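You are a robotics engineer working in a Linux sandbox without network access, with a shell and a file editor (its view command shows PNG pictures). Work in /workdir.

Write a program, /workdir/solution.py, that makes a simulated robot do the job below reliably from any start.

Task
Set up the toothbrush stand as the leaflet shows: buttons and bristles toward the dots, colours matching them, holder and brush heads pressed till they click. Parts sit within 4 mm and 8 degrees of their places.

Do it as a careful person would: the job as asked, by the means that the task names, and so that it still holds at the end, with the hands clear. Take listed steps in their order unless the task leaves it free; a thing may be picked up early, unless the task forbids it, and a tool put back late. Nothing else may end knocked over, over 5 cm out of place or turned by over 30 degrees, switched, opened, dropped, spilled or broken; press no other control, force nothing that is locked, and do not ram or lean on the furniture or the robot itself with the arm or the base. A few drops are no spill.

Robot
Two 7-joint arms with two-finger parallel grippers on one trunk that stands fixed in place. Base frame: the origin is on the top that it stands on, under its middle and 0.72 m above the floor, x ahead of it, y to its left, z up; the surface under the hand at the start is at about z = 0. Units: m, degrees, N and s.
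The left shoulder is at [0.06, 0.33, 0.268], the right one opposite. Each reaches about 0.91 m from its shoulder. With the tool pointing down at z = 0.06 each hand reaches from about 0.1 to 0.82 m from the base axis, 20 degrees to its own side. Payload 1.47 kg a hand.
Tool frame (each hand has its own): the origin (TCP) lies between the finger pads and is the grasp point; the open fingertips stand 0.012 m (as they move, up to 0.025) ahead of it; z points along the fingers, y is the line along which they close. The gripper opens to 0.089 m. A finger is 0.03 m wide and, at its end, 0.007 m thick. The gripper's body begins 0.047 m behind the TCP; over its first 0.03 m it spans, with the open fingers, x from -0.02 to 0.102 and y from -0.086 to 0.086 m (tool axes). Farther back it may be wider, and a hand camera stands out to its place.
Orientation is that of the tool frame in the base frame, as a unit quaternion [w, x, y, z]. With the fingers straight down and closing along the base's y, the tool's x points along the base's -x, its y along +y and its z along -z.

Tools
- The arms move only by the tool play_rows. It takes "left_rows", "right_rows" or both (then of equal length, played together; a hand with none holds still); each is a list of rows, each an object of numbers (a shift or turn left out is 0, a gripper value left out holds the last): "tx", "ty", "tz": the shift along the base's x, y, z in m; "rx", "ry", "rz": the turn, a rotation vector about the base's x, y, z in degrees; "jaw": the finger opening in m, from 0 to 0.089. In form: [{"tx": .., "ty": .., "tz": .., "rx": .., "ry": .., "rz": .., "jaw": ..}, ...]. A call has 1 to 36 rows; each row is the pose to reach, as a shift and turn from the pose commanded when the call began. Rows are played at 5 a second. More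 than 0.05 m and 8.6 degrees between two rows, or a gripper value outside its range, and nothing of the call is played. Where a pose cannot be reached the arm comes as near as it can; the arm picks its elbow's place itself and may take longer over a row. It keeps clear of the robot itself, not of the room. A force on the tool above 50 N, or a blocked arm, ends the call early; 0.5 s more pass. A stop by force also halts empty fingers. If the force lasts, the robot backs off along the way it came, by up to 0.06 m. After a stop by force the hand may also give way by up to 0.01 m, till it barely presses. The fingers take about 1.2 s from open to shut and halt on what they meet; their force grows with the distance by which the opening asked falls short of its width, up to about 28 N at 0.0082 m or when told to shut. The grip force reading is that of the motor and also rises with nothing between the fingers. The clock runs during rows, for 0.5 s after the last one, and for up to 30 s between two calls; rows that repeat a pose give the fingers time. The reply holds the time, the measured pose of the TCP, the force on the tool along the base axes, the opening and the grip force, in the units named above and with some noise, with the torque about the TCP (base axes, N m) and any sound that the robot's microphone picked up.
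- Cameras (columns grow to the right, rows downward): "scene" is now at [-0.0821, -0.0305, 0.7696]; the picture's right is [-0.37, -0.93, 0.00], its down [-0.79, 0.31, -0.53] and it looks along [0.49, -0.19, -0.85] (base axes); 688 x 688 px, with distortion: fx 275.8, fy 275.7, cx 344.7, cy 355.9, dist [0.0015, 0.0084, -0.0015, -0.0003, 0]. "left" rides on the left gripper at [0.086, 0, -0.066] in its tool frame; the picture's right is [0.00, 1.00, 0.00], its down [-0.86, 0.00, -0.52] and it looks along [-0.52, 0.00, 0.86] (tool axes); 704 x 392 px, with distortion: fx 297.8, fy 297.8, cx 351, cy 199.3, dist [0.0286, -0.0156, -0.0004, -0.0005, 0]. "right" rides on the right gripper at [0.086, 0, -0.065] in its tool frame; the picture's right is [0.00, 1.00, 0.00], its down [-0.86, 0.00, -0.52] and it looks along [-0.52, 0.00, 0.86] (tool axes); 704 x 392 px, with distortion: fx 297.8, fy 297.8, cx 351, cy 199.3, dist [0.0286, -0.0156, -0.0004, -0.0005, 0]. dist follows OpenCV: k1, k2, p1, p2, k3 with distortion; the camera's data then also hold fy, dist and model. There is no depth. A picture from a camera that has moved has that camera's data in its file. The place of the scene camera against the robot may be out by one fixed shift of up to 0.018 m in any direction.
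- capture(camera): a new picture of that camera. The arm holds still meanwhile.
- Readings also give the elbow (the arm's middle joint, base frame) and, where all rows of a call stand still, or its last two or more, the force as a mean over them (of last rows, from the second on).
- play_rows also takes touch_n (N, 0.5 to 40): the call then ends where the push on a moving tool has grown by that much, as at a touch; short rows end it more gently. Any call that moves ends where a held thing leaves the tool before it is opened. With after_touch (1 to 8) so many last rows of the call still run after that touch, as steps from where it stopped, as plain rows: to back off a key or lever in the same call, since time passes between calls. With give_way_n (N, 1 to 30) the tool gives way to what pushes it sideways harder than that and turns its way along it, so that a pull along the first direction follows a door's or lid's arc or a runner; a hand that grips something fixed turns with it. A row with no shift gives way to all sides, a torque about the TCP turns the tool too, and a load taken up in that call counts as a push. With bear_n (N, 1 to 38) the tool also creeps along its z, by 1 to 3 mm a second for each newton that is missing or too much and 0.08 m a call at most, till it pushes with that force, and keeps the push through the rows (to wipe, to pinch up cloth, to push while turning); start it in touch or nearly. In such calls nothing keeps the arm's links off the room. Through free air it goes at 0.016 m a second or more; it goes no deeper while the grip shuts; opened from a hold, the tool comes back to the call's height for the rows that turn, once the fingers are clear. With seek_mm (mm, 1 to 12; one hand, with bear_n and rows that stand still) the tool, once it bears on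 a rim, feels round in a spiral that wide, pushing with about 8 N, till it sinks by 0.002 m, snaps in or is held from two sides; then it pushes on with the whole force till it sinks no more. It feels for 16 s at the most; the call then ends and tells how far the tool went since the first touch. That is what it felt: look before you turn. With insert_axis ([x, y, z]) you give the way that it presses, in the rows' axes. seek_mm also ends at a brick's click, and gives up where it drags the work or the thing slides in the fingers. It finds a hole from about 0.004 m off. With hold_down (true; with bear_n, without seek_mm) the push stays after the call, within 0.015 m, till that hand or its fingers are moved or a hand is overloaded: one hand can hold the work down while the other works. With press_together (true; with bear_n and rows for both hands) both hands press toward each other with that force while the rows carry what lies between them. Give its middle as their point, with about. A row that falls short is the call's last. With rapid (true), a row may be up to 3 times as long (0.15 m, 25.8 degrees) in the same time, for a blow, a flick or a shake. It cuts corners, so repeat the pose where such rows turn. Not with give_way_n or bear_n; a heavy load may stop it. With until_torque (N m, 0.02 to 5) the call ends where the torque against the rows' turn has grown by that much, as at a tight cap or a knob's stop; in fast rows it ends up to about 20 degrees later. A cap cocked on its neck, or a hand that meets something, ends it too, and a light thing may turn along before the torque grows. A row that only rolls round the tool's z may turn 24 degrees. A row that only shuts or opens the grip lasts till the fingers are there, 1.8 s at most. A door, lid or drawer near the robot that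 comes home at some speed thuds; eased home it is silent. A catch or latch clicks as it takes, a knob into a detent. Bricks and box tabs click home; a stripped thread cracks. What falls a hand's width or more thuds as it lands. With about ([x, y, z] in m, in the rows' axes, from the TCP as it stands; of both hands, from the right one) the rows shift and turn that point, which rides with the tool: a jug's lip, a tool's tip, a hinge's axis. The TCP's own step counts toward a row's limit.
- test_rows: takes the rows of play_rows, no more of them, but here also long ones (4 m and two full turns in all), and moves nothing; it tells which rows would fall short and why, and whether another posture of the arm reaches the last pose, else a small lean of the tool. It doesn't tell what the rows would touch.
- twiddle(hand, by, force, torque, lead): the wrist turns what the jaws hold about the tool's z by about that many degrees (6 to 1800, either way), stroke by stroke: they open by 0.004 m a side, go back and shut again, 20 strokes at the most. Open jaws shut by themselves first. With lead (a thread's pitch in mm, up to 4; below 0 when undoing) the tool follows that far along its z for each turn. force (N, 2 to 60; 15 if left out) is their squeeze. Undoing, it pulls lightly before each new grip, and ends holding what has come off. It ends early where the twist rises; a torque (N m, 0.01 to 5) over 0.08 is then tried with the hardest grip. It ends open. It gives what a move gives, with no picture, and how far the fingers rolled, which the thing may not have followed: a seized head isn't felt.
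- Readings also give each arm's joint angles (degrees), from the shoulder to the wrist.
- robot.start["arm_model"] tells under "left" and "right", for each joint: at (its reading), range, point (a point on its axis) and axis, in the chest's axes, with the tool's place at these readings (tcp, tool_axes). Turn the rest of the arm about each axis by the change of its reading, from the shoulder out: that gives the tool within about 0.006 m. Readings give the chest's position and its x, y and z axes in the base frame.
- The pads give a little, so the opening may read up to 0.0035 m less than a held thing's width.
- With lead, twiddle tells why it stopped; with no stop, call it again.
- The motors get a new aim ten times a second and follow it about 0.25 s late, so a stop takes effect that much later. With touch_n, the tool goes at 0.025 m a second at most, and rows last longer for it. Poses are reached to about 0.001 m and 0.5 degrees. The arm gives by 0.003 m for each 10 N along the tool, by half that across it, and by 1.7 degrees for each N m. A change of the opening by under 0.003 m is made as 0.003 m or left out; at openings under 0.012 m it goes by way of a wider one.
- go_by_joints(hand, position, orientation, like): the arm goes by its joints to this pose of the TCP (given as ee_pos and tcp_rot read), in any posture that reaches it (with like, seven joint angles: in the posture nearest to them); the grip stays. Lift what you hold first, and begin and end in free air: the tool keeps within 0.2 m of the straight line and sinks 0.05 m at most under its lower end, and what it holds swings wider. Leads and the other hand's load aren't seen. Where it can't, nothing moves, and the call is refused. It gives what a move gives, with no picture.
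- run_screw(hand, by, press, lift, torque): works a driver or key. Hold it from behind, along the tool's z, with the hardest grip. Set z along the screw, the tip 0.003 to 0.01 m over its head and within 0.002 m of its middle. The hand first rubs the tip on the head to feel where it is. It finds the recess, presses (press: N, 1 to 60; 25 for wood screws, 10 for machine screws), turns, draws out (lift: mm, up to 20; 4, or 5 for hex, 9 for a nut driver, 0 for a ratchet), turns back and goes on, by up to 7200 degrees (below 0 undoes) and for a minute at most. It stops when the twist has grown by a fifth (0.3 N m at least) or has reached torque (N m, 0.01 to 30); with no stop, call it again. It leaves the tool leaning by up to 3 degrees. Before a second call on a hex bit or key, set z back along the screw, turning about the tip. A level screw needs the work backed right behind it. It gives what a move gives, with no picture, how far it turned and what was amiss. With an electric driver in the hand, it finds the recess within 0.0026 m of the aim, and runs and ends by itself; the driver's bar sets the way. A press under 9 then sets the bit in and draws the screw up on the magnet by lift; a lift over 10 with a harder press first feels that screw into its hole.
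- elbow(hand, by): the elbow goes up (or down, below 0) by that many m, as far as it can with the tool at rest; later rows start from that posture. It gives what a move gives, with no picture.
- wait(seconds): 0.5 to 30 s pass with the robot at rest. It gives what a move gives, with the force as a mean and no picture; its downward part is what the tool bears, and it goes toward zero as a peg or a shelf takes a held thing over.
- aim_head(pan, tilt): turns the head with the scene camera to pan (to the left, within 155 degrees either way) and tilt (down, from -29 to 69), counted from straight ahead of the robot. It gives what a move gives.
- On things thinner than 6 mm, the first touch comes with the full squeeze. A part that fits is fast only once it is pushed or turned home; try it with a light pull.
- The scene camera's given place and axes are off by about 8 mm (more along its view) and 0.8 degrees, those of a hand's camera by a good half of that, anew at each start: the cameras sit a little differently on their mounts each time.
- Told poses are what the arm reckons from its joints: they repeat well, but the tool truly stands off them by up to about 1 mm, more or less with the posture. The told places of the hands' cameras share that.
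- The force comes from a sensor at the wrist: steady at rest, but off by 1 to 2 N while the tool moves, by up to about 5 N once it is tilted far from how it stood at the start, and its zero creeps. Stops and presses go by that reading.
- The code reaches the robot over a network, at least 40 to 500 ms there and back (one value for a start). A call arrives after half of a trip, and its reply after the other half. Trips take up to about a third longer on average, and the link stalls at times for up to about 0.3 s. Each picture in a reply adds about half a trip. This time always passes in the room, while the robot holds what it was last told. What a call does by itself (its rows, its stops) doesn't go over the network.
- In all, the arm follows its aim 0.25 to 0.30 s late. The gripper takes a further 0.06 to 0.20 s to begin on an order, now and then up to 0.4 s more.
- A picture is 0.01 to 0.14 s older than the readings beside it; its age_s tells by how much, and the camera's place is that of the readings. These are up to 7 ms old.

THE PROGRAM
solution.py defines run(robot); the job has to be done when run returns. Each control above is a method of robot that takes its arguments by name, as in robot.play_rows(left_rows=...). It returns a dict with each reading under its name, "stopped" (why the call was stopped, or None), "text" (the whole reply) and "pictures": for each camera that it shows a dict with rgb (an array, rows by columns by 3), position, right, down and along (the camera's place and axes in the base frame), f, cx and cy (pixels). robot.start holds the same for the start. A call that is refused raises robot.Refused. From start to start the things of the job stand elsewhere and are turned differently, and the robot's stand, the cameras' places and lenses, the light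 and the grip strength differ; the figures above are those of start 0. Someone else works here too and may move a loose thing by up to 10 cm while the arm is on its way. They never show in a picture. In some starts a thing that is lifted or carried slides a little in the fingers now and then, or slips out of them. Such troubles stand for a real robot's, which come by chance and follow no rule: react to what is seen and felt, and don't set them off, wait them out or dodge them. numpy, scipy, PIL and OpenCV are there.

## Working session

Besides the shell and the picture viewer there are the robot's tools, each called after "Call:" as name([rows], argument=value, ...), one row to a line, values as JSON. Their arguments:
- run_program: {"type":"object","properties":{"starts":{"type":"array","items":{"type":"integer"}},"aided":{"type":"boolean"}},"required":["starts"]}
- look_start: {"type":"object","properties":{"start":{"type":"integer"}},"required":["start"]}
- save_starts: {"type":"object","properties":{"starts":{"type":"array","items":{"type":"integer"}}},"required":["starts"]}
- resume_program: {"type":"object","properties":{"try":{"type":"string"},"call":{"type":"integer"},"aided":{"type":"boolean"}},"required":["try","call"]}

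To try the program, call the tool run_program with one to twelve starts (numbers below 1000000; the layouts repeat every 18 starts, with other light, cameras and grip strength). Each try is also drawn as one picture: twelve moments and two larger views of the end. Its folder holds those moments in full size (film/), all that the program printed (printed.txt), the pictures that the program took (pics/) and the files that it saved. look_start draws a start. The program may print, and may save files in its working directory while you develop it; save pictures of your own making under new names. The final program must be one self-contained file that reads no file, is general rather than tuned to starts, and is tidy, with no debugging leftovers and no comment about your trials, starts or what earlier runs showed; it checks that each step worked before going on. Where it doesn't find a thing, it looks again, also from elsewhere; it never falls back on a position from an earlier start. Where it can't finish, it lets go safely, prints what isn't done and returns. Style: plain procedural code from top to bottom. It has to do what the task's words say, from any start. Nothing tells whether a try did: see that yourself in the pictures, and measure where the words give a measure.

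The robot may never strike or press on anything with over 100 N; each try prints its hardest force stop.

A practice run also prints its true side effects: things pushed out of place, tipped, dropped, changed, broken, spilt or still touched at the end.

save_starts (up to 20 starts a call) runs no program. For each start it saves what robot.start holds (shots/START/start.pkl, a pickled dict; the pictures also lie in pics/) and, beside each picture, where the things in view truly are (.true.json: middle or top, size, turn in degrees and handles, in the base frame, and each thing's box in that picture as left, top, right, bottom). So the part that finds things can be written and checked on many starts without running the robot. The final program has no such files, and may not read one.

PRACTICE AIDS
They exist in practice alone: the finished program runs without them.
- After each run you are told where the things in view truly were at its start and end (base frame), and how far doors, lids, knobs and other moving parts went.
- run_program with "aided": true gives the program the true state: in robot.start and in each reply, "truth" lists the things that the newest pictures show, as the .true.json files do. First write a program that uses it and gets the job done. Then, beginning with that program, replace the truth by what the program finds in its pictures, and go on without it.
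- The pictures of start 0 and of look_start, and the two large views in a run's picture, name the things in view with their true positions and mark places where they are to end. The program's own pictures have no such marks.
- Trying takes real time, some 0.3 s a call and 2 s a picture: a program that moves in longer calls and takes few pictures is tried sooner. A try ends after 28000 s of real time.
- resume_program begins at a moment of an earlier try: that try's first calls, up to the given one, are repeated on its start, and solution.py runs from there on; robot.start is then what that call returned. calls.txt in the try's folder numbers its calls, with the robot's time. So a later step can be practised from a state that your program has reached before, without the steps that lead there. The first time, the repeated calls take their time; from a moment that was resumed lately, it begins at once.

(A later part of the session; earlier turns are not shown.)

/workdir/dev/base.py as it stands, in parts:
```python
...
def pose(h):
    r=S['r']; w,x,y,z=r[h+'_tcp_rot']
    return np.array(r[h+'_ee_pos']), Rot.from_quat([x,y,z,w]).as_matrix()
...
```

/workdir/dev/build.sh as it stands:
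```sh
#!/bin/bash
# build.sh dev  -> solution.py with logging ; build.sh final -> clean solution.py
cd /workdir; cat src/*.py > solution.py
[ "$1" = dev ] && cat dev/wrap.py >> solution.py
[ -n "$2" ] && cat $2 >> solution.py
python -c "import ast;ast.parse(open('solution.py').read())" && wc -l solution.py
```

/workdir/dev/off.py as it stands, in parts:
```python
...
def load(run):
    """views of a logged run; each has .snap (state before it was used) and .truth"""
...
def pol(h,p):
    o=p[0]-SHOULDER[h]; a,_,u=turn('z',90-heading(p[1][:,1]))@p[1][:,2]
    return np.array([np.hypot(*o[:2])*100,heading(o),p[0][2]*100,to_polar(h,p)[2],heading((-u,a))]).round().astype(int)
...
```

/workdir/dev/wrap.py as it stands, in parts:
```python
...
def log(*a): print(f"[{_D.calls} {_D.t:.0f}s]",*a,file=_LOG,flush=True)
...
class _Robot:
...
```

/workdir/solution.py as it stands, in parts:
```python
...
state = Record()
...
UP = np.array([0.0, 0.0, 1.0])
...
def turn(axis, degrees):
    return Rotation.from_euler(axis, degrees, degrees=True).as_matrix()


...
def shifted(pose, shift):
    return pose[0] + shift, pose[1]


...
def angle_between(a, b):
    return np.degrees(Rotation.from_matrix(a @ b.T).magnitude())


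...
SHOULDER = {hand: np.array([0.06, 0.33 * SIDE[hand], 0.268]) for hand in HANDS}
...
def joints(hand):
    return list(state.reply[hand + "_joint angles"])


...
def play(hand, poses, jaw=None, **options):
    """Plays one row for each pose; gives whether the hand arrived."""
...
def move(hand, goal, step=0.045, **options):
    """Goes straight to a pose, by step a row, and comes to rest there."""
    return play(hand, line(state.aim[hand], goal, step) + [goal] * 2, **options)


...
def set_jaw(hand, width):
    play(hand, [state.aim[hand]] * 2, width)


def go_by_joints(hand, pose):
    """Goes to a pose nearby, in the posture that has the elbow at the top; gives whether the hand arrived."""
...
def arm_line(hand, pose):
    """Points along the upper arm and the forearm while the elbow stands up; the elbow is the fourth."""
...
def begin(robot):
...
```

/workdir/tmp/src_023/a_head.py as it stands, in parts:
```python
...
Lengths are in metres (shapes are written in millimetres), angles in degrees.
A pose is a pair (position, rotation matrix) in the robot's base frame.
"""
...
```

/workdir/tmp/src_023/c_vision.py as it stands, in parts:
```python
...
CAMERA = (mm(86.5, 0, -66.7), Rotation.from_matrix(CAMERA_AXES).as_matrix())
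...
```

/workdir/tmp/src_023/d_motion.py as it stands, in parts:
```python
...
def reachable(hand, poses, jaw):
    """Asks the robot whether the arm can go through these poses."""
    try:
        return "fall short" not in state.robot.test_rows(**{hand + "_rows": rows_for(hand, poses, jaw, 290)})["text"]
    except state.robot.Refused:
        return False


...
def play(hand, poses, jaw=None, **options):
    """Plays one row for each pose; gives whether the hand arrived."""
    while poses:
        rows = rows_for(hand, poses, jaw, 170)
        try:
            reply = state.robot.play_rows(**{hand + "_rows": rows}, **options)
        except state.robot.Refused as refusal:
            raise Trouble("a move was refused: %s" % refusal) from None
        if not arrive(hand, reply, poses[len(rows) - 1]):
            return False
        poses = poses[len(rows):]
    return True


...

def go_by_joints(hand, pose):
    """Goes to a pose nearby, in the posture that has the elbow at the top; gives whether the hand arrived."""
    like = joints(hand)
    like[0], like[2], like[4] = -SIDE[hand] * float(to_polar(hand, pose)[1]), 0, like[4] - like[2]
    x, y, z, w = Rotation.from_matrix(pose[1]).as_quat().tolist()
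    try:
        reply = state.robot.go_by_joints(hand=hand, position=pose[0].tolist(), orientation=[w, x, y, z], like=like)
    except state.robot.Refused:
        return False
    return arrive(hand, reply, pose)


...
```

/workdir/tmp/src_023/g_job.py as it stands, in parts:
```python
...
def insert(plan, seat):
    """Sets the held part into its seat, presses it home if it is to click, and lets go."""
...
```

View /workdir/runs/023_start116/film.png

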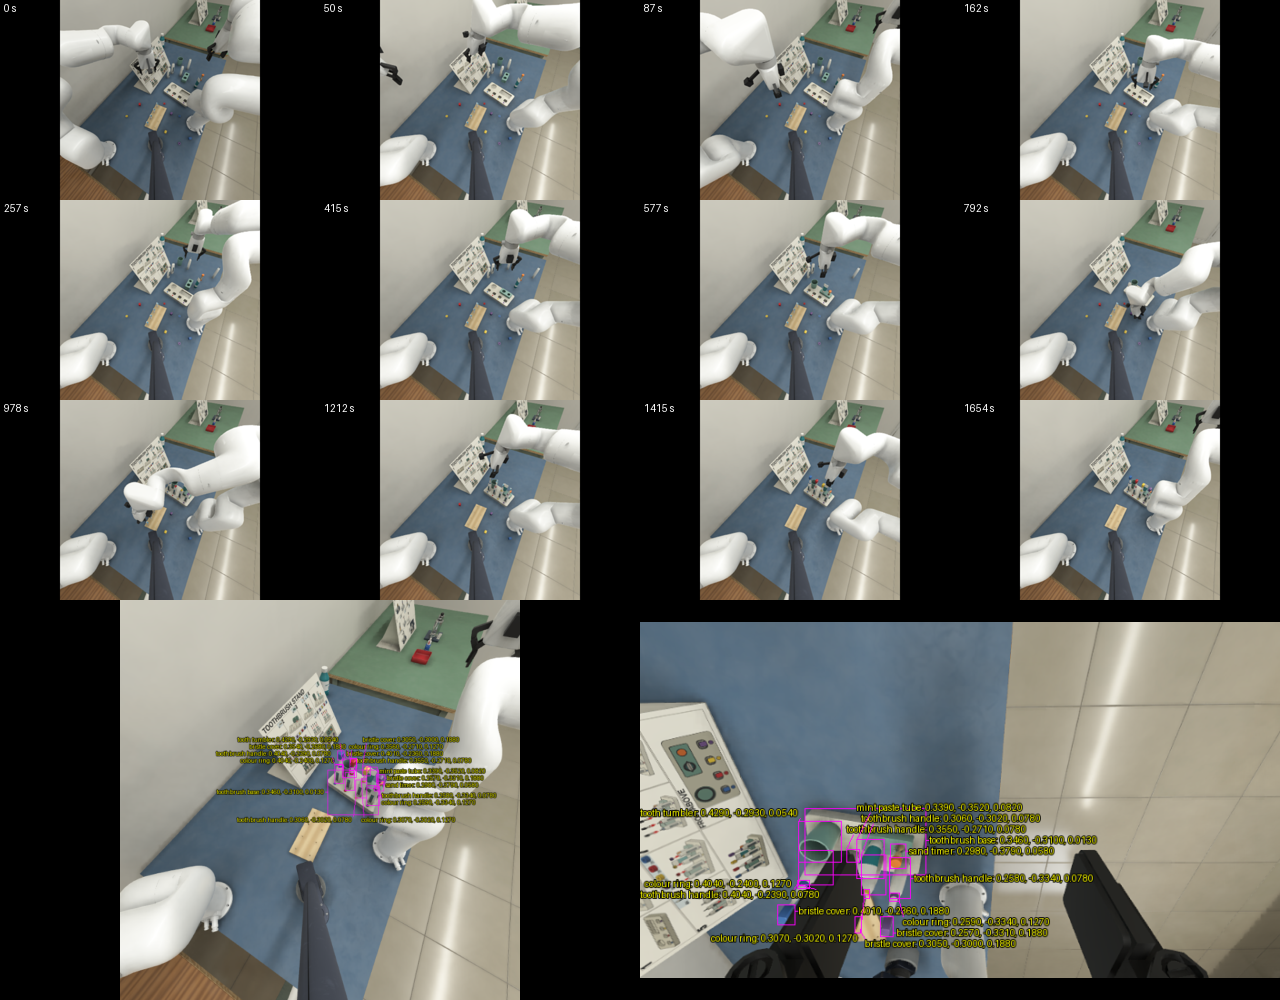

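```bash
cd /workdir; cat > tmp/t53.py <<'E'
import sys,json; sys.path.insert(0,'dev')
from off import *
run=sys.argv[1]; lo,hi=int(sys.argv[2]),int(sys.argv[3])
calls=[l.split() for l in open(f'runs/{run}/calls.txt')]
fs=sorted([f for f in glob.glob(f'runs/{run}/pics/*.json') if '/000_' not in f],key=lambda x:int(os.path.basename(x).split('_')[0]))
caps=[i for i,c in enumerate(calls) if c[3]=='capture']; prev=0
for i,f in zip(caps,fs):
    p=json.load(open(f)); h='left' if 'left' in os.path.basename(f) else 'right'
    ax=np.array([p['right'],p['down'],p['along']]).T; R=Rotation.from_matrix(ax@CAMERA[1].T).as_matrix(); pose=(np.array(p['position'])-R@CAMERA[0],R)
    s=''.join({'test_rows':'t','play_rows':'p','go_by_joints':'J'}.get(c[3],'') for c in calls[prev:i]); prev=i
    if lo<=i+1<=hi: print(i+1,calls[i][1][:-2],os.path.basename(f)[:-5].replace('ight','').replace('eft',''),(pose[0]*1000).round().astype(int),pol(h,pose),s)
E
python tmp/t53.py 023_start111 100 1200 | sed 's/  */ /g; s/\[ /[/g'
```

```text
103 136 125_r [368 -221 227] [33 19 23 246 -15] tpJp
108 144 131_r [265 -268 228] [21 17 23 327 -15] tpJp
115 184 140_r [416 -60 78] [45 37 8 179 0] tttpJp
120 192 145_r [417 -61 77] [45 37 8 179 0] pppp
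130 204 156_r [286 -294 90] [23 9 9 127 0] tppJJJJpp
140 220 168_r [287 -295 90] [23 9 9 127 0] ppppppppp
149 231 178_r [321 -392 288] [27 -13 29 74 -15] tJJJppJp
154 238 183_r [429 -330 288] [37 0 29 161 -15] tpJp
159 246 189_r [368 -222 288] [33 19 29 246 -15] tpJp
197 319 231_l [190 -101 227] [45 -73 23 287 -15] ttpJpJptttppJpJppttpppptttttttpJpJpJp
227 371 263_l [-90 -127 116] [48 -108 12 89 -36] ttttttttttttttttppJpptttpppJp
232 380 269_l [-88 -126 109] [48 -108 11 89 -36] pppp
239 390 276_l [270 -274 144] [64 -71 14 121 -36] tttppp
245 398 283_l [269 -273 144] [64 -71 14 121 -36] ppppp
255 417 293_l [270 -272 137] [64 -71 14 121 -36] ppppppppp
275 458 315_r [35 -121 152] [21 97 15 164 48] ttpJpJptttpJpJpJpJp
280 466 321_r [36 -120 143] [21 97 14 165 48] pppp
289 484 330_r [308 -315 176] [25 3 18 153 48] tpJpJppp
299 501 341_r [310 -316 179] [25 3 18 153 48] ppppppppp
304 509 346_r [321 -391 289] [27 -13 29 74 -15] tpJp
309 517 352_r [429 -330 288] [37 0 29 161 -15] tpJp
314 524 357_r [368 -221 288] [33 19 29 245 -15] tpJp
323 536 366_r [290 -17 111] [39 54 11 172 0] tttpJpJp
328 544 372_r [290 -16 105] [39 54 11 172 0] pppp
341 559 385_r [380 -383 118] [32 -9 12 176 0] tpJpJpJJJJpp
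347 569 391_r [380 -383 127] [32 -9 13 176 0] ppppp
362 585 407_r [321 -392 288] [27 -13 29 75 -15] tJJJJJJJJJppJp
367 593 412_r [429 -330 288] [37 0 29 161 -15] tpJp
372 600 417_r [368 -222 288] [33 19 29 246 -15] tpJp
379 611 425_r [219 -158 177] [23 47 18 181 0] tttpJp
384 620 430_r [218 -159 137] [23 47 14 181 0] pppp
392 631 438_r [427 -346 148] [37 -2 15 229 0] tpJpJpp
398 643 445_r [427 -347 184] [37 -3 18 229 0] ppppp
409 657 456_r [125 -27 178] [31 78 18 51 0] tttpJpJpJp
414 666 461_r [125 -27 137] [31 78 14 51 0] pppp
422 678 470_r [385 -307 150] [33 4 15 132 0] tpJpJpp
428 689 476_r [385 -307 185] [33 4 18 132 0] ppppp
437 701 485_r [139 43 177] [38 78 18 200 0] tttpJpJp
442 710 491_r [139 43 137] [38 78 14 201 0] pppp
450 721 499_r [343 -267 149] [29 13 15 304 0] tpJpJpp
456 733 505_r [343 -267 184] [29 13 18 304 0] ppppp
468 746 517_r [160 -209 181] [16 50 18 215 36] tttpJpJpJpp
473 755 523_r [161 -209 139] [16 50 14 216 36] pppp
483 768 533_r [299 -225 150] [26 24 15 259 36] tJJJppJpp
489 780 539_r [300 -226 189] [26 23 19 259 36] ppppp
496 794 547_r [322 -392 288] [27 -13 29 74 -15] tpJpJp
501 802 552_r [430 -331 288] [37 0 29 161 -15] tpJp
506 810 557_r [370 -223 288] [33 19 29 246 -15] tpJp
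512 819 563_r [504 -230 56] [46 13 6 182 0] tttpp
517 826 568_r [505 -230 56] [46 13 6 182 0] pppp
522 833 574_r [427 -346 190] [37 -2 19 184 0] tppp
528 845 580_r [426 -346 180] [37 -3 18 184 0] ppppp
535 854 587_r [488 -184 56] [45 19 6 180 0] tttpJp
540 862 592_r [488 -184 56] [45 19 6 180 0] pppp
545 869 597_r [385 -307 190] [33 4 19 177 0] tppp
555 887 608_r [384 -307 180] [33 4 18 177 0] ppppppppp
562 894 615_r [382 -179 56] [36 25 6 183 0] tttpJp
567 902 620_r [383 -180 56] [36 25 6 184 0] pppp
572 909 625_r [344 -266 190] [29 13 19 184 0] tppp
578 921 631_r [344 -266 179] [29 13 18 184 0] ppppp
585 930 639_r [664 -596 56] [66 -24 6 213 0] tttpJp
590 938 644_r [666 -597 56] [66 -24 6 213 0] pppp
597 949 651_r [301 -226 190] [26 23 19 218 0] tpJppp
603 961 657_r [301 -226 180] [26 23 18 218 0] ppppp
608 971 662_r [321 -392 287] [27 -13 29 74 -15] tpJp
613 978 668_r [430 -330 288] [37 0 29 161 -15] tpJp
618 986 673_r [368 -223 287] [33 19 29 246 -15] tpJp
625 997 680_r [457 -564 113] [46 -30 11 253 0] tttpJp
630 1007 685_r [458 -564 85] [46 -30 8 252 0] pppp
638 1022 693_r [401 -488 228] [38 -25 23 73 -15] tppptpp
642 1029 698_r [523 -460 228] [48 -16 23 161 -15] tpp
647 1036 703_r [496 -339 227] [44 -1 23 247 -15] tpJp
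658 1069 714_r [420 -523 113] [41 -28 11 70 0] tttppJJJJp
663 1078 719_r [421 -523 85] [41 -28 9 69 0] pppp
673 1090 730_r [427 -346 211] [37 -3 21 49 0] tJJJppJpp
683 1110 740_r [427 -346 223] [37 -2 22 49 0] ppppppppp
691 1122 748_r [494 -606 113] [51 -32 11 254 0] tttppJp
696 1131 753_r [495 -606 85] [52 -32 8 254 0] pppp
713 1149 771_r [386 -306 211] [33 4 21 222 0] ttpJJJJJJJJppJpp
725 1172 783_r [385 -307 223] [33 4 22 223 0] ppppppppppp
732 1181 790_r [532 -647 113] [57 -34 11 256 0] tttpJp
737 1190 795_r [532 -648 85] [57 -34 8 255 0] pppp
743 1201 801_r [344 -267 211] [29 13 21 214 0] tpppp
751 1218 810_r [343 -267 224] [29 13 22 214 0] ppppppp
759 1232 818_r [499 -477 65] [46 -19 6 41 -63] tttppJp
764 1241 823_r [498 -478 65] [46 -19 6 41 -63] pppp
773 1255 832_r [638 -363 228] [58 -3 23 72 -15] tppptpJp
778 1262 837_r [746 -301 228] [69 2 23 161 -15] tpJp
783 1269 843_r [684 -192 228] [64 12 23 248 -15] tpJp
791 1302 851_r [695 -235 57] [64 9 6 60 3] tttppJp
796 1310 856_r [695 -235 57] [64 8 6 60 3] pppp
801 1316 861_r [560 -153 57] [53 20 6 122 3] tpJp
811 1332 871_r [576 -259 228] [52 8 23 72 -15] ppppptpJp
816 1340 877_r [669 -176 228] [63 14 23 161 -15] tpJp
821 1347 882_r [585 -83 228] [58 25 23 248 -15] tpJp
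828 1361 889_r [551 -146 57] [52 21 6 94 -63] tttpJp
833 1369 894_r [552 -147 56] [53 20 6 94 -63] pppp
838 1378 899_r [554 -119 69] [54 23 7 198 30] tpJp
848 1398 909_r [544 -222 227] [50 13 23 73 -15] ppppptpJp
853 1405 914_r [628 -131 227] [60 19 23 161 -15] tpJp
858 1412 920_r [537 -46 228] [56 31 23 247 -15] tpJp
865 1421 927_r [541 -132 105] [52 22 10 203 0] tttpJp
870 1431 932_r [542 -132 77] [52 22 8 202 0] pppp
876 1439 938_r [301 -225 211] [26 23 21 203 0] tpJpp
884 1457 946_r [303 -225 235] [26 23 23 203 0] ppppppp
889 1466 951_r [321 -392 287] [27 -13 29 74 -15] tpJp
894 1474 956_r [429 -330 288] [37 0 29 161 -15] tpJp
899 1481 961_r [368 -222 287] [33 19 29 246 -15] tpJp
906 1493 969_r [628 -630 64] [64 -28 6 184 0] tttpJp
911 1501 974_r [628 -631 63] [64 -28 6 183 0] pppp
928 1521 991_r [429 -344 249] [37 -2 25 139 0] ttpJJJJJJJJppJpp
934 1533 997_r [429 -344 238] [37 -2 24 139 0] ppppp
951 1549 1014_r [253 -393 63] [20 -18 6 118 0] tttpJJJpJJJJJJJp
978 1580 1042_r [201 -468 227] [20 -45 23 77 -15] pppptJJJJJJJJJJJJpJJJJJJJp
1003 1604 1067_r [324 -456 227] [29 -26 23 162 -15] tJJJJJJJJJJJJJJJJpJJJJJp
1027 1629 1091_r [314 -332 228] [25 -1 23 244 -15] tJJJJJJJJJJJJJJJpJJJJJp
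1050 1651 1115_r [253 -387 65] [20 -16 6 308 -12] tttJJJJJJJJJJJpJJJJJJp
1055 1659 1120_r [253 -388 65] [20 -17 6 309 -12] pppp
1089 1698 1154_r [385 -308 251] [33 4 25 37 -12] ttJJJJJJJJJJJJJJJJJJJJJJJJJJppJpp
1099 1716 1164_r [385 -306 240] [33 4 24 37 -12] ppppppppp
1105 1724 1170_r [595 -278 63] [54 6 6 159 0] tttpp
1110 1732 1175_r [595 -278 63] [54 6 6 160 0] pppp
1115 1740 1181_r [345 -265 248] [29 13 25 214 0] tppp
1125 1759 1191_r [346 -264 238] [29 13 24 214 0] ppppppppp
1131 1765 1197_r [622 -358 63] [56 -3 6 184 0] tttpp
1136 1774 1202_r [622 -359 63] [56 -3 6 184 0] pppp
1141 1781 1207_r [304 -224 248] [27 23 25 204 0] tppp
1151 1800 1217_r [304 -225 238] [27 23 24 204 0] ppppppppp
1156 1809 1222_r [321 -392 287] [27 -13 29 75 -15] tpJp
1161 1817 1227_r [430 -330 287] [37 0 29 161 -15] tpJp
1166 1824 1232_r [368 -222 287] [33 19 29 246 -15] tpJp
```

```bash
cd /workdir; cat tmp/sw2.py | head -40; for r in 021_start57 021_start75 022_start93; do echo == $r; n=$(grep -n "PLAN red cover" runs/$r/log.txt | head -1 | cut -d: -f1); sed -n "$n,+34p" runs/$r/log.txt | grep -v "fit\|test" | cut -c1-150 | sed 's/  */ /g; s/\[ /[/g' | head -26; done
```

```text
exec(open('/workdir/dev/off.py').read())
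sys.path.insert(0,'/workdir/tmp'); import sw
AM=pickle.load(open('/workdir/shots/0/start.pkl','rb'))['arm_model']
def fk(hand,q):
    m=AM[hand]; P=[np.array(p,float) for p in m['point']]+[np.array(m['tcp'])]; A=[np.array(a,float) for a in m['axis']]; T=np.array(m['tool_axes']).T
    for i in range(7):
        R=Rotation.from_rotvec(A[i]/np.linalg.norm(A[i])*np.radians(q[i]-m['at'][i])).as_matrix()
        for k in range(i+1,8): P[k]=P[i]+R@(P[k]-P[i])
        for k in range(i+1,7): A[k]=R@A[k]
        T=R@T
    return np.array(P)+[0,0,.268],T
if __name__=='__main__':
  rows=[]
  for run,call,h,g,pos,q in sw.R:
    hand='left' if h=='l' else 'right'; P,T=fk(hand,q); pose=(P[7],T); a=arm_line(hand,pose)
    S=SHOULDER[hand]; ax=(a[-1]-S); span=np.linalg.norm(ax); ax/=span
    e0=a[3]-S; e0-=ax*(e0@ax); ax1=P[4]-S; ax1/=np.linalg.norm(ax1); e1=P[3]-S; e1-=ax1*(e1@ax1)
    side=np.cross(ax,e0); side/=np.linalg.norm(side)
    rows.append((span,np.degrees(np.arctan2(e1@side,e1@e0/np.linalg.norm(e0))),distance(P[3],a[3]),distance(P[4],a[-1]),g,distance(P[7],np.array(pos)/1000),lean(T),(a[-1]-S)[2]))
  X=np.array(rows); pickle.dump(X,open('/workdir/tmp/sw2.pkl','wb'))
  print('fk err',np.percentile(X[:,5],[50,99]))
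  for lo,hi in ((0,.15),(.15,.18),(.18,.2),(.2,.22),(.22,.25),(.25,.3),(.3,.35),(.35,.45),(.45,.55),(.55,.7)):
    s=(X[:,0]>=lo)&(X[:,0]<hi)&(X[:,4]==0)
    if s.any(): print(lo,hi,s.sum(),'swivel',np.percentile(abs(X[s,1]),[50,90,99,100]).round(),'elbow off mm',(np.percentile(X[s,2],[50,90,99,100])*1000).round(),'end off',(np.percentile(X[s,3],[50,90,99,100])*1000).round())
  for i in np.where((abs(X[:,1])>50))[0]: print(sw.R[i][:4],sw.R[i][4],sw.R[i][5],X[i,[0,1,6,7]].round(2))
== 021_start57
[108 150s] PLAN red cover 6124 right w20 cost4.7 pick[20 -19 3 204 12] place[51 64 3 180 12]
[108 150s] cpu 10
[108 150s] TAKE red cover [253.6 -393.6 0. ] y10.7 t0.0
[110 184s] r n9 [339.6 -317.3 217.6] F [-0.1, 0.0, -0.1] jaw 33.6/0.0 [6 -38 -3 152 -2 67 -118] 
[111 185s] r n1 JOINTS [339.7 -322.9 214.9] F [0.0, 0.0, -0.2] jaw 33.6/0.1 [-2 -38 3 152 2 66 -115] 
[112 186s] r n1 JOINTS [340.2 -328.1 212.7] F [0.0, 0.1, 0.2] jaw 33.6/0.0 [-4 -38 4 153 3 66 -109] 
[113 188s] r n1 JOINTS [339.8 -333.4 210.4] F [0.0, 0.0, -0.2] jaw 33.6/0.0 [-6 -38 5 153 3 65 -102] 
[114 189s] r n1 JOINTS [339.6 -338.4 208.1] F [0.2, 0.2, 0.0] jaw 33.6/0.1 [-8 -38 6 153 4 65 -96] 
[115 190s] r n1 JOINTS [339.5 -344.6 206. ] F [-0.1, 0.1, 0.1] jaw 33.6/0.0 [-10 -38 6 154 4 64 -89] 
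[116 191s] r n1 JOINTS [338.9 -349.7 203.4] F [-0.3, 0.1, -0.1] jaw 33.6/0.1 [-10 -38 6 154 4 64 -82] 
[117 192s] r n1 JOINTS [338.6 -354.9 201.4] F [-0.2, 0.2, 0.0] jaw 33.6/0.0 [-11 -38 5 154 4 64 -75] 
[118 193s] r n1 JOINTS [338.2 -360.4 199.1] F [-0.2, 0.2, 0.1] jaw 33.6/0.0 [-13 -38 6 154 4 63 -69] 
[119 194s] r n1 JOINTS [337.2 -365.9 196.6] F [-0.4, 0.4, 0.0] jaw 33.6/0.0 [-15 -38 7 155 5 63 -62] 
[120 195s] r n1 JOINTS [336.6 -370.7 194.2] F [-0.2, 0.3, 0.2] jaw 33.6/0.2 [-15 -37 6 155 4 62 -55] 
[121 196s] r n1 JOINTS [336.2 -377. 191.7] F [-0.1, 0.3, 0.1] jaw 33.6/0.1 [-16 -37 6 155 4 62 -48] 
[122 198s] r n1 JOINTS [334.9 -382.1 188.9] F [0.0, 0.2, 0.1] jaw 33.6/0.0 [-18 -37 7 156 5 61 -42] 
[123 199s] r n1 JOINTS [334.4 -387.3 186.5] F [-0.2, 0.2, 0.0] jaw 33.6/0.1 [-20 -37 8 156 5 61 -35] 
[124 200s] r n1 JOINTS [333.2 -392.3 184.5] F [0.0, 0.3, 0.0] jaw 33.6/0.0 [-20 -37 7 156 5 60 -28] 
[125 201s] r n1 [333.3 -392.3 184.7] F [-0.2, 0.2, 0.3] jaw 33.6/0.1 
[126 202s] r n1 JOINTS [333.3 -392.5 184.5] F [0.0, -0.1, 0.1] jaw 33.6/0.0 [-15 -36 2 156 1 60 -25] 
[127 203s] r n1 JOINTS [305. -392.8 157.8] F [0.1, -0.1, 0.0] jaw 33.6/0.0 [-12 -38 -1 161 -2 60 -22] 
[128 204s] r n1 JOINTS [276.3 -393.8 131. ] F [0.0, 0.3, -0.1] jaw 33.6/0.1 [-12 -38 -2 165 -5 60 -21] 
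[129 205s] r n1 JOINTS [248.9 -394.2 104.6] F [-0.3, 0.4, 0.2] jaw 33.6/0.2 [-13 -37 -2 169 -6 59 -21] 
[130 206s] r n1 JOINTS [248.5 -394.6 64.3] F [-0.1, 0.1, 0.1] jaw 33.6/0.0 [-6 -29 -11 172 -14 48 -15] 
[131 208s] r n1 JOINTS [248.4 -394.8 64.4] F [-0.2, 0.1, -0.1] jaw 33.6/0.0 [-14 -29 -1 172 -7 48 -20] 
[132 208s] r n1 JOINTS [248.6 -394.8 64.5] F [0.1, 0.0, -0.1] jaw 33.6/0.0 [-14 -29 -1 172 -8 48 -20] 
== 021_start75
[109 132s] PLAN red cover 6046 right w20 cost4.7 pick[20 -19 3 203 12] place[51 64 3 180 12]
[109 132s] cpu 11
[109 132s] TAKE red cover [253.9 -393.9 0. ] y10.0 t0.0
[111 166s] r n9 [340.1 -318.6 217.6] F [0.0, 0.2, -0.1] jaw 33.8/0.2 [6 -38 -3 152 -2 67 -118] 
[112 167s] r n1 JOINTS [339.6 -323.2 215. ] F [-0.3, -0.2, -0.2] jaw 33.8/0.1 [-2 -38 3 152 2 66 -115] 
[113 168s] r n1 JOINTS [339.8 -329.4 213. ] F [-0.2, 0.1, -0.1] jaw 33.8/0.0 [-4 -38 4 153 3 66 -108] 
[114 168s] r n1 JOINTS [339.7 -334.2 210.9] F [-0.2, 0.3, 0.1] jaw 33.8/0.1 [-6 -38 4 153 3 65 -102] 
[115 169s] r n1 JOINTS [340.1 -340.3 208.1] F [-0.1, 0.1, 0.0] jaw 33.8/0.0 [-8 -38 5 153 4 65 -96] 
[116 170s] r n1 JOINTS [339.2 -345.5 206.4] F [-0.2, 0.0, 0.3] jaw 33.8/0.0 [-10 -38 6 154 4 64 -89] 
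[117 171s] r n1 JOINTS [338.7 -350.1 203.3] F [0.0, -0.1, 0.1] jaw 33.8/0.3 [-12 -38 7 154 5 64 -83] 
[118 172s] r n1 JOINTS [338.5 -355.7 201.1] F [-0.1, -0.2, 0.1] jaw 33.8/0.1 [-12 -38 6 154 4 64 -76] 
[119 173s] r n1 JOINTS [338.2 -361.2 199.1] F [-0.1, -0.1, 0.2] jaw 33.8/0.0 [-14 -38 7 154 5 63 -69] 
[120 174s] r n1 JOINTS [337.6 -366.7 196.2] F [-0.2, -0.1, 0.2] jaw 33.8/0.1 [-14 -38 6 155 4 62 -61] 
[121 175s] r n1 JOINTS [336.7 -372.4 194. ] F [-0.1, 0.1, 0.0] jaw 33.8/0.2 [-16 -38 7 155 5 62 -55] 
[122 176s] r n1 JOINTS [335.9 -377.7 191.7] F [-0.2, 0.0, 0.1] jaw 33.8/0.0 [-16 -37 6 156 4 62 -48] 
[123 177s] r n1 JOINTS [334.6 -382.7 188.9] F [-0.1, 0.0, 0.1] jaw 33.8/0.1 [-17 -37 6 156 4 61 -41] 
[124 178s] r n1 JOINTS [333.8 -387.8 187.1] F [-0.2, 0.0, 0.0] jaw 33.8/0.0 [-19 -37 7 156 5 61 -34] 
[125 179s] r n1 JOINTS [332.4 -393.1 184.2] F [-0.4, 0.3, 0.0] jaw 33.8/0.0 [-19 -37 6 156 4 60 -27] 
[126 179s] r n1 [332.4 -393.1 184.3] F [-0.4, 0.2, 0.2] jaw 33.8/0.1 
[127 180s] r n1 JOINTS [304.4 -393.7 157.9] F [-0.1, -0.1, 0.3] jaw 33.8/0.1 [-14 -37 0 161 -2 60 -22] 
[128 181s] r n1 JOINTS [276.5 -394.2 130.8] F [-0.2, 0.0, -0.3] jaw 33.8/0.1 [-12 -38 -2 165 -5 60 -20] 
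[129 182s] r n1 JOINTS [249.6 -394.8 104.8] F [-0.5, 0.1, 0.2] jaw 33.8/0.0 [-13 -37 -1 169 -7 59 -20] 
[130 183s] r n1 JOINTS [248.9 -395. 65.2] F [-0.2, 0.1, 0.1] jaw 33.8/0.0 [-6 -29 -10 172 -14 48 -14] 
[131 184s] r n1 JOINTS [248.7 -395.1 65. ] F [-0.3, 0.1, 0.0] jaw 33.8/0.0 [-14 -29 -1 172 -8 48 -19] 
[132 185s] r n1 JOINTS [248.8 -395. 65. ] F [-0.2, 0.1, -0.1] jaw 33.8/0.1 [-14 -29 -1 172 -8 48 -19] 
[133 186s] r n1 [248.9 -395. 65. ] F [-0.2, 0.2, -0.1] jaw 33.8/0.0 
== 022_start93
[109 158s] PLAN red cover 6096 right w20 cost4.7 pick[20 -19 3 203 12] place[51 64 3 180 12]
[109 158s] cpu 16
[109 158s] TAKE red cover [253. -394.4 0. ] y9.3 t0.0
[111 193s] r n9 [340.1 -319. 217.7] F [-0.1, 0.1, 0.2] jaw 34.5/0.1 [6 -38 -3 152 -2 66 -118] 
[112 194s] r n1 JOINTS [339.9 -324.9 215.8] F [0.0, 0.1, 0.2] jaw 34.5/0.0 [-2 -38 3 152 2 66 -115] 
[113 196s] r n1 JOINTS [340. -330.4 213.4] F [-0.2, -0.3, 0.1] jaw 34.5/0.1 [-4 -38 4 152 2 66 -108] 
[114 197s] r n1 JOINTS [339.8 -335.5 210.8] F [-0.3, 0.1, 0.0] jaw 34.5/0.0 [-6 -38 4 153 3 65 -102] 
[115 198s] r n1 JOINTS [340. -341.3 208.6] F [0.0, 0.2, 0.0] jaw 34.5/0.0 [-8 -38 5 153 4 65 -96] 
[116 200s] r n1 JOINTS [339.3 -346.4 206.3] F [0.7, 0.0, 0.1] jaw 34.5/0.0 [-10 -38 6 154 4 64 -89] 
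[117 201s] r n1 JOINTS [338.9 -352.1 203.9] F [-0.1, 0.2, 0.1] jaw 34.5/0.0 [-12 -38 7 154 5 64 -83] 
[118 202s] r n1 JOINTS [338.7 -357. 201.3] F [-0.1, 0.1, 0.3] jaw 34.5/0.1 [-13 -38 7 154 5 64 -75] 
[119 203s] r n1 JOINTS [338.1 -362.6 199.2] F [0.0, -0.1, 0.3] jaw 34.5/0.0 [-14 -38 6 154 4 63 -68] 
[120 204s] r n1 JOINTS [337.2 -368.1 196.7] F [0.2, -0.2, 0.4] jaw 34.5/0.2 [-14 -38 6 155 4 63 -61] 
[121 206s] r n1 JOINTS [335.8 -373.6 193.9] F [-0.2, 0.3, 0.1] jaw 34.5/0.0 [-16 -37 7 155 5 62 -55] 
[122 207s] r n1 JOINTS [335.2 -379.2 191.5] F [-0.4, -0.2, 0.0] jaw 34.5/0.1 [-17 -37 6 156 4 62 -47] 
[123 208s] r n1 JOINTS [334.2 -384.4 188.9] F [-0.2, 0.0, 0.1] jaw 34.5/0.1 [-19 -37 7 156 5 61 -41] 
[124 209s] r n1 JOINTS [333.4 -389.5 186.7] F [0.0, 0.1, 0.2] jaw 34.5/0.1 [-21 -37 8 156 5 61 -34] 
[125 210s] r n1 JOINTS [332.4 -394.5 184.4] F [0.0, 0.1, 0.2] jaw 34.5/0.1 [-21 -37 7 156 5 60 -27] 
[126 211s] r n1 [332.3 -394.7 184.4] F [-0.1, -0.1, 0.4] jaw 34.5/0.0 
[127 213s] r n1 JOINTS [332.4 -394.7 184.3] F [0.1, -0.1, -0.1] jaw 34.5/0.1 [-16 -36 3 156 2 60 -24] 
[128 214s] r n1 JOINTS [304.2 -394.8 158.3] F [-0.4, 0.0, 0.0] jaw 34.5/0.1 [-12 -38 -1 161 -3 60 -21] 
[129 215s] r n1 JOINTS [275.5 -395.4 131.7] F [-0.1, -0.1, 0.1] jaw 34.5/0.0 [-13 -38 -1 165 -4 60 -21] 
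[130 216s] r n1 JOINTS [248.6 -395.5 104.8] F [-0.2, 0.4, 0.3] jaw 34.5/0.0 [-13 -37 -2 169 -6 59 -20] 
[131 217s] r n1 JOINTS [247.5 -395.2 65. ] F [0.0, -0.4, 0.5] jaw 34.5/0.0 [-6 -29 -10 172 -13 49 -14] 
[132 219s] r n1 JOINTS [247.6 -395.5 65.1] F [-0.1, -0.2, 0.2] jaw 34.5/0.0 [-8 -29 -8 172 -12 48 -16] 
[133 220s] r n1 JOINTS [247.6 -395.5 65.1] F [0.1, -0.3, 0.0] jaw 34.5/0.0 [-8 -29 -8 172 -12 48 -16] 
```

```bash
cd /workdir; python tmp/t53.py 023_start116 95 300 | sed 's/  */ /g; s/\[ /[/g';  python tmp/t53.py 023_start116 940 1100 | sed 's/  */ /g; s/\[ /[/g'
```

```text
96 124 116_r [370 -226 227] [33 19 23 246 -15] tpJp
101 131 122_r [266 -272 227] [21 16 23 327 -15] tpJp
114 183 138_r [557 -421 178] [50 -10 18 140 0] ttpJpJptttpp
119 193 144_r [556 -421 137] [50 -10 14 140 0] pppp
124 199 149_r [436 -720 138] [54 -46 14 180 0] tpJp
134 218 161_r [354 -756 228] [52 -55 23 72 -15] ppppptpJp
139 226 166_r [470 -801 228] [63 -49 23 161 -15] tpJp
144 233 172_r [515 -686 227] [58 -38 23 248 -15] tpJp
151 241 179_r [503 -447 77] [46 -15 8 150 0] tttpJp
158 252 187_r [453 -520 227] [44 -26 23 73 -15] pptpJp
163 259 193_r [575 -498 228] [54 -18 23 161 -15] tpJp
168 266 198_r [553 -375 228] [50 -5 23 247 -15] tpJp
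175 286 206_r [414 -442 80] [37 -18 8 136 -36] tttpJp
180 293 212_r [414 -442 80] [37 -18 8 136 -36] pppp
186 304 218_r [322 -363 92] [26 -7 9 26 -36] tpJpp
201 334 235_r [506 -435 83] [46 -13 8 180 -35] pppppppppttpJp
211 353 246_r [458 -509 227] [44 -24 23 73 -15] ppppptpJp
215 359 250_r [579 -483 227] [54 -16 23 161 -15] tpp
219 365 254_r [554 -361 227] [49 -4 23 248 -15] tpp
225 372 261_r [504 -435 79] [46 -13 8 180 12] tttpp
230 379 266_r [504 -436 79] [46 -13 8 180 12] pppp
236 390 273_r [324 -362 91] [27 -7 9 48 12] tpJpp
246 405 283_r [325 -361 91] [27 -7 9 48 12] ppppppppp
250 410 287_r [322 -396 288] [27 -14 29 75 -15] tpp
255 417 293_r [429 -335 288] [37 -1 29 161 -15] tpJp
260 424 298_r [369 -227 287] [33 18 29 246 -15] tpJp
268 435 306_r [442 -584 112] [46 -34 11 174 0] tttppJp
273 444 312_r [441 -584 107] [46 -34 11 174 0] pppp
278 451 317_r [297 -380 141] [24 -12 14 180 0] tppp
284 463 324_r [297 -380 132] [24 -12 13 179 0] ppppp
291 470 331_r [380 -498 149] [36 -28 15 204 0] tttpJp
296 478 336_r [380 -498 141] [36 -28 14 204 0] pppp
942 1518 1004_r [449 -555 340] [45 -30 34 202 -10] tpJp
960 1545 1022_l [237 -50 359] [42 -65 36 266 -10] ttpptpJJJJJJJpJpp
965 1551 1027_l [213 -92 359] [45 -70 36 333 -10] tpJp
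969 1555 1031_l [239 19 359] [36 -60 36 335 0] tpp
987 1584 1050_r [150 -668 341] [35 -75 34 27 -10] ttpJJJJJpppJptppp
1007 1602 1070_r [480 24 380] [55 40 38 277 -15] tttttttttttttppJpJp
1014 1613 1077_r [369 -443 300] [33 -20 30 180 -10] tpJpJp
1023 1626 1086_r [98 -114 340] [22 80 34 51 -10] tpJpJpJp
```

```bash
cd /workdir; cp solution.py tmp/final_023.py; cat > dev/probe111.py <<'E'

# ======== development probe: elbow behaviour in folded poses beside the wall ========
def _el(tag):
    e=np.array(state.reply['right_elbow']); n=turn('z',-135)[:,0]
    log('EL',tag,np.array(state.reply['right_ee_pos'])*1000,np.round(joints('right')).astype(int),'elbow',e*1000,'gap',round(277-(e-SHOULDER['right'])@n*1000))
def run(robot):
    robot=_Robot(robot); begin(robot); h='right'
    log(robot.start['text']); print(robot.start['text'][-700:])
    _el('start')
    try:
        here=state.aim[h]; top=(np.r_[here[0][:2],0.063],here[1])
        def el(by=0.3):
            state.reply=robot.elbow(hand=h,by=by); _el('elbow')
        el(); go_by_joints(h,top); _el('top'); go_by_joints(h,top); _el('top')
        for k in range(6):
            move(h,shifted(top,-UP*0.004*(k+1)),0.005,touch_n=5); _el('down')
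        go_by_joints(h,top); _el('top'); go_by_joints(h,top); _el('top')
        move(h,shifted(top,-UP*0.024),0.005,touch_n=5); _el('down24')
        el()
        move(h,top,0.006); _el('up24')
        go_by_joints(h,top); _el('top')
        for k in range(3):
            play(h,[state.aim[h]]*6); _el('hold')
        go_by_joints(h,top); _el('top')
        set_jaw(h,0.045); _el('jaw'); el()
        for k in range(4):
            move(h,shifted(top,UP*0.015*(k+1)),0.01); _el('up')
    except Exception: log(_tb.format_exc())
E
bash dev/build.sh dev dev/probe111.py
```

```text
2021 solution.py
```

Call:
resume_program(try="023_start111", call=953)

```text
start 111: the program ran to its end; ended at 1589 s after 25 calls; force stops 0; side effects: pressed on partition with the arm or base; picture: runs/024_start111/film.png
truly, at the start (base frame, m): toothbrush base middle [0.345, -0.308, 0.013], turned 136.0 degrees; toothbrush handle middle [0.162, -0.212, 0.07], turned 118.0 degrees; colour ring middle [0.505, -0.231, 0.004], turned 66.0 degrees; bristle cover middle [0.629, -0.632, 0.013], turned -25.0 degrees; toothbrush handle middle [0.219, -0.159, 0.07], turned 138.0 degrees; colour ring middle [0.488, -0.185, 0.004], turned -19.0 degrees; toothbrush handle middle [0.125, -0.028, 0.07], turned 129.0 degrees; colour ring middle [0.383, -0.181, 0.004], turned -67.0 degrees; bristle cover middle [0.596, -0.279, 0.013], turned 75.0 degrees; toothbrush handle middle [0.139, 0.042, 0.07], turned 98.0 degrees; colour ring middle [0.665, -0.598, 0.004], turned -154.0 degrees; bristle cover middle [0.622, -0.359, 0.013], turned 90.0 degrees; tooth tumbler middle [0.29, -0.017, 0.038], turned 111.0 degrees; mint paste tube middle [0.033, -0.129, 0.056], turned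 68.0 degrees; sand timer middle [-0.093, -0.127, 0.038], turned 105.0 degrees; toothbrush head middle [0.533, -0.648, 0.042], turned 132.0 degrees
truly, at the end (base frame, m): toothbrush base middle [0.345, -0.308, 0.013], turned 136.0 degrees; toothbrush handle middle [0.302, -0.228, 0.078], turned 136.0 degrees; colour ring middle [0.428, -0.347, 0.127], turned 53.0 degrees; bristle cover middle [0.43, -0.345, 0.188], turned -43.0 degrees; toothbrush handle middle [0.428, -0.348, 0.078], turned 136.0 degrees; colour ring middle [0.385, -0.308, 0.127], turned -37.0 degrees; bristle cover middle [0.254, -0.394, 0.013], turned 10.0 degrees; toothbrush handle middle [0.386, -0.308, 0.078], turned 137.0 degrees; colour ring middle [0.344, -0.268, 0.127], turned -79.0 degrees; bristle cover middle [0.596, -0.279, 0.013], turned 75.0 degrees; toothbrush handle middle [0.344, -0.268, 0.078], turned 135.0 degrees; colour ring middle [0.301, -0.228, 0.127], turned -101.0 degrees; bristle cover middle [0.622, -0.359, 0.013], turned 90.0 degrees; tooth tumbler middle [0.38, -0.384, 0.054], turned 51.0 degrees; mint paste tube middle [0.303, -0.311, 0.082], turned -44.0 degrees; sand timer middle [0.267, -0.277, 0.058], turned 164.0 degrees
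 -0.649, 0.004]
right_ft_force: [-0.9, -1.4, -1.2]
right_ft_torque: [0.21, -0.15, 0.0]
right_opening: 0.03
right_finger_force: 0.1
right_joint angles: [15.6, -50.9, -50.6, 177.2, -49.2, 52.4, 94.0]
right_elbow: [-0.128, -0.4249, 0.4789]
right joints allow a turn about the tool's z of: [130.0, -290.0]
the right forearm leant on something, up to 260 N
chest position: [-0.0001, -0.0002, 0.268]
chest axes: [[1.0, -0.0005, 0.0001], [0.0005, 1.0, 0.0002], [-0.0001, -0.0002, 1.0]]
head pan, tilt: [-20.7, 65.5]
hardest press of base, trunk or arm so far: 260 N
stops so far: 1
stopped in row 1 (right hand): the arm was blocked (forearm on something outside); the commanded pose is now the measured one
```

```bash
cd /workdir; grep -v "^\[.*   r " runs/024_start111/log.txt | sed 's/  */ /g; s/\[ /[/g' | cut -c1-200; echo; grep "leant\|blocked" runs/024_start111/log.txt | cut -c1-260
```

```text
[0 0s] time_s: 1553.2
left_ee_pos: [0.2591, 0.3468, 0.4495]
left_tcp_rot: [0.001, 0.301, 0.954, 0.001]
left_ft_force: [0.3, 0.3, -0.2]
left_ft_torque: [-0.04, 0.06, -0.01]
left_opening: 0.0364
left_finger_force: 0.1
left_joint angles: [-8.4, -46.0, 1.5, 116.6, 1.1, 109.2, 138.1]
left_elbow: [-0.1118, 0.303, 0.5091]
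right_ee_pos: [0.256, -0.3977, 0.0653]
right_tcp_rot: [0.0, 0.761, -0.649, 0.004]
right_ft_force: [-0.9, -1.4, -1.2]
right_ft_torque: [0.21, -0.15, 0.0]
right_opening: 0.03
right_finger_force: 0.1
right_joint angles: [15.6, -50.9, -50.6, 177.2, -49.2, 52.4, 94.0]
right_elbow: [-0.128, -0.4249, 0.4789]
right joints allow a turn about the tool's z of: [130.0, -290.0]
the right forearm leant on something, up to 260 N
chest position: [-0.0001, -0.0002, 0.268]
chest axes: [[1.0, -0.0005, 0.0001], [0.0005, 1.0, 0.0002], [-0.0001, -0.0002, 1.0]]
head pan, tilt: [-20.7, 65.5]
hardest press of base, trunk or arm so far: 260 N
stops so far: 1
stopped in row 1 (right hand): the arm was blocked (forearm on something outside); the commanded pose is now the measured one
[0 0s] EL start [256. -397.7 65.3] [16 -51 -51 177 -49 52 94] elbow [-128. -424.9 478.9] gap 77
[1 1555s] EL elbow [256.9 -397.4 65.3] [-9 -40 -16 180 -16 40 72] elbow [-91. -319.9 523.9] gap 177
[2 1556s] EL top [256.1 -397.8 63.1] [-16 -39 -4 180 -4 38 65] elbow [-80.1 -292.9 528. ] gap 204
[3 1557s] EL top [256.3 -397.9 63.2] [-18 -39 -2 180 -2 38 63] elbow [-78. -285.9 527.9] gap 211
[4 1558s] EL down [256.3 -397.9 58.9] [-18 -38 -2 181 -2 37 63] elbow [-72.1 -289.2 532. ] gap 212
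[5 1560s] EL down [256. -397.7 55.5] [-18 -37 -2 181 -2 36 63] elbow [-67.1 -290.1 533.9] gap 215
[6 1561s] EL down [256. -397.8 51.3] [-18 -35 -2 181 -2 34 63] elbow [-60.9 -291.9 536.9] gap 218
[7 1562s] EL down [256.1 -397.9 47. ] [-11 -34 -13 181 -14 33 70] elbow [-62.1 -318.1 539. ] gap 199
[8 1563s] EL down [256.1 -397.7 43.2] [-9 -33 -17 181 -18 32 72] elbow [-58.2 -326. 541.1] gap 196
[9 1565s] EL down [255.8 -398. 39. ] [-8 -32 -20 181 -21 30 74] elbow [-52. -333.2 544. ] gap 196
[10 1566s] EL top [256.7 -397.9 62.9] [-16 -39 -4 180 -4 38 65] elbow [-79.8 -293.1 528. ] gap 204
[11 1567s] EL top [256.5 -397.7 62.9] [-18 -39 -2 180 -2 38 63] elbow [-77.8 -286.9 527.9] gap 210
[12 1569s] EL down24 [256.3 -397.4 38.8] [-8 -31 -20 181 -21 30 74] elbow [-52.2 -332.9 544. ] gap 196
[13 1570s] EL elbow [256.3 -397.3 38.8] [-8 -31 -20 181 -21 30 74] elbow [-52.2 -332.9 544. ] gap 196
[14 1572s] EL up24 [256.3 -397.2 62.5] [-7 -40 -19 180 -19 40 74] elbow [-91.2 -328. 524.1] gap 171
[15 1574s] EL top [256.3 -397.2 63.4] [-16 -39 -5 180 -5 39 65] elbow [-81. -294.2 527.9] gap 203
[16 1576s] EL hold [256.5 -397.3 63.6] [-16 -39 -5 180 -5 39 65] elbow [-81. -294.2 527.9] gap 203
[17 1577s] EL hold [256.5 -397.3 63.6] [-16 -39 -5 180 -5 39 65] elbow [-81. -294.2 527.9] gap 203
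[18 1579s] EL hold [256.5 -397.3 63.6] [-16 -39 -5 180 -5 39 65] elbow [-81. -294.2 527.9] gap 203
[19 1580s] EL top [256.5 -397.1 63.6] [-18 -39 -1 180 -1 39 63] elbow [-78. -285. 528.1] gap 211
[20 1582s] EL jaw [256. -398.2 63.7] [-18 -39 -1 180 -1 39 62] elbow [-78. -285. 528.1] gap 211
[21 1583s] EL elbow [256. -398.2 63.7] [-18 -39 -1 180 -1 39 62] elbow [-78. -285. 528.1] gap 211
[22 1584s] EL up [255.7 -398. 78.2] [-18 -44 -1 180 -1 44 62] elbow [-96. -278.9 516.1] gap 203
[23 1586s] EL up [256.1 -398.2 93.5] [-18 -47 -1 178 -1 49 62] elbow [-110. -274.1 506.1] gap 196
[24 1587s] EL up [255.6 -397.9 107.9] [-18 -50 -1 177 -1 53 62] elbow [-122.1 -270.1 495. ] gap 191
[25 1589s] EL up [256. -398.1 123.1] [-18 -53 -1 175 -1 57 62] elbow [-131.1 -267. 488. ] gap 186

the right forearm leant on something, up to 260 N
stopped in row 1 (right hand): the arm was blocked (forearm on something outside); the commanded pose is now the measured one
```

```bash
cd /workdir; cp tmp/final_023.py solution.py; cat > tmp/t54.py <<'E'
import sys,re; sys.path.insert(0,'dev')
exec(open('dev/off.py').read())
AM=pickle.load(open('/workdir/shots/0/start.pkl','rb'))['arm_model']
def fk(hand,q):
    m=AM[hand]; P=[np.array(p,float) for p in m['point']]+[np.array(m['tcp'])]; A=[np.array(a,float) for a in m['axis']]; T=np.array(m['tool_axes']).T
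    for i in range(7):
        R=Rotation.from_rotvec(A[i]/np.linalg.norm(A[i])*np.radians(q[i]-m['at'][i])).as_matrix()
        for k in range(i+1,8): P[k]=P[i]+R@(P[k]-P[i])
        for k in range(i+1,7): A[k]=R@A[k]
        T=R@T
    return np.array(P)+[0,0,.268],T
def swivel(hand,q):
    P,T=fk(hand,q); pose=(P[7],T); a=arm_line(hand,pose); S=SHOULDER[hand]; ax=(a[-1]-S); span=np.linalg.norm(ax); ax/=span
    e0=a[3]-S; e0-=ax*(e0@ax); ax1=P[4]-S; ax1/=np.linalg.norm(ax1); e1=P[3]-S; e1-=ax1*(e1@ax1); side=np.cross(ax,e0); side/=np.linalg.norm(side)
    return span,np.degrees(np.arctan2(e1@side,e1@e0/np.linalg.norm(e0))),pose
if __name__=='__main__':
  print(AM['right']['range'])
  for q in ([16,-51,-51,177,-49,52,94],[-18,-39,-2,180,-2,38,63],[-14,-29,-1,172,-8,48,-20]): print(q,swivel('right',q)[:2])
  rows=[]
  for f in sorted(glob.glob('runs/02[012]_*/log.txt')):
    last={}
    for l in open(f):
        m=re.match(r'\[(\d+) \d+s\]   ([lr]) n(\d+) (JOINTS|\{.*?\})? ?\[(.*?)\] F \[.*?\] jaw \S+ \[(.*?)\]',l)
        if not m: continue
        h={'l':'left','r':'right'}[m[2]]; q=list(map(int,m[6].split())); p=np.array(list(map(float,m[5].split())))
        span,sw,pose=swivel(h,q)
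        if h in last and m[4]!='JOINTS' and np.linalg.norm((p-last[h][0])[:2])<12 and angle_between(pose[1],last[h][2][1])<10:
            rows.append((min(span,last[h][3]),abs(sw),abs(sw-last[h][1]),max(q[3],last[h][4]),f[5:16],int(m[1]),pol(h,pose)))
        last[h]=(p,sw,pose,span,q[3])
  X=np.array([r[:4] for r in rows])
  for lo,hi in ((0,.11),(.11,.12),(.12,.13),(.13,.14),(.14,.15),(.15,.165),(.165,.18),(.18,.2),(.2,.25),(.25,.3),(.3,.4),(.4,.7)):
    s=(X[:,0]>=lo)&(X[:,0]<hi)
    if s.any(): print(lo,hi,s.sum(),'j4',np.percentile(X[s,3],[0,50,100]),'swivel',np.percentile(X[s,1],[50,90,100]).round(),'change',np.percentile(X[s,2],[50,90,100]).round())
  for r in rows:
    if r[2]>22: print(np.round(r[:4],3),*r[4:])
E
python tmp/t54.py
```

```text
[[-175.0, 175.0], [-116.0, 118.0], [-175.0, 175.0], [-3.0, 181.0], [-175.0, 175.0], [-95.0, 178.0], [-175.0, 175.0]]
[16, -51, -51, 177, -49, 52, 94] (np.float64(0.13925986866844972), np.float64(33.32695343247282))
[-18, -39, -2, 180, -2, 38, 63] (np.float64(0.1400332241403457), np.float64(1.1136661013608278))
[-14, -29, -1, 172, -8, 48, -20] (np.float64(0.1814915883780971), np.float64(-0.025905179108218258))
0.12 0.13 6 j4 [178. 180. 181.] swivel [57. 70. 71.] change [ 1. 20. 21.]
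0.13 0.14 10 j4 [180. 181. 181.] swivel [13. 17. 18.] change [17. 22. 29.]
0.14 0.15 6 j4 [178. 179. 179.] swivel [3. 5. 6.] change [0. 1. 1.]
0.15 0.165 26 j4 [174. 176. 178.] swivel [ 3.  8. 16.] change [0. 1. 1.]
0.165 0.18 62 j4 [164. 174. 175.] swivel [ 4. 11. 25.] change [ 0.  1. 11.]
0.18 0.2 105 j4 [159. 170. 172.] swivel [ 3. 11. 23.] change [ 0.  1. 24.]
0.2 0.25 323 j4 [149. 162. 168.] swivel [ 3.  7. 78.] change [ 0.  1. 28.]
0.25 0.3 560 j4 [142. 153. 159.] swivel [ 2.  5. 68.] change [0. 1. 3.]
0.3 0.4 799 j4 [122. 141. 149.] swivel [ 1.  3. 10.] change [0. 1. 5.]
0.4 0.7 799 j4 [ 53. 108. 127.] swivel [ 2.  7. 25.] change [0. 1. 6.]
[  0.209  30.413  28.433 167.   ] 020_start33 871 [ 21 -71  20 163  -3]
[  0.135  14.661  28.786 181.   ] 020_start41 608 [ 16  14   6  32 -12]
[  0.19   15.292  24.278 164.   ] 020_start41 849 [ 32 -39  11 277 -60]
```

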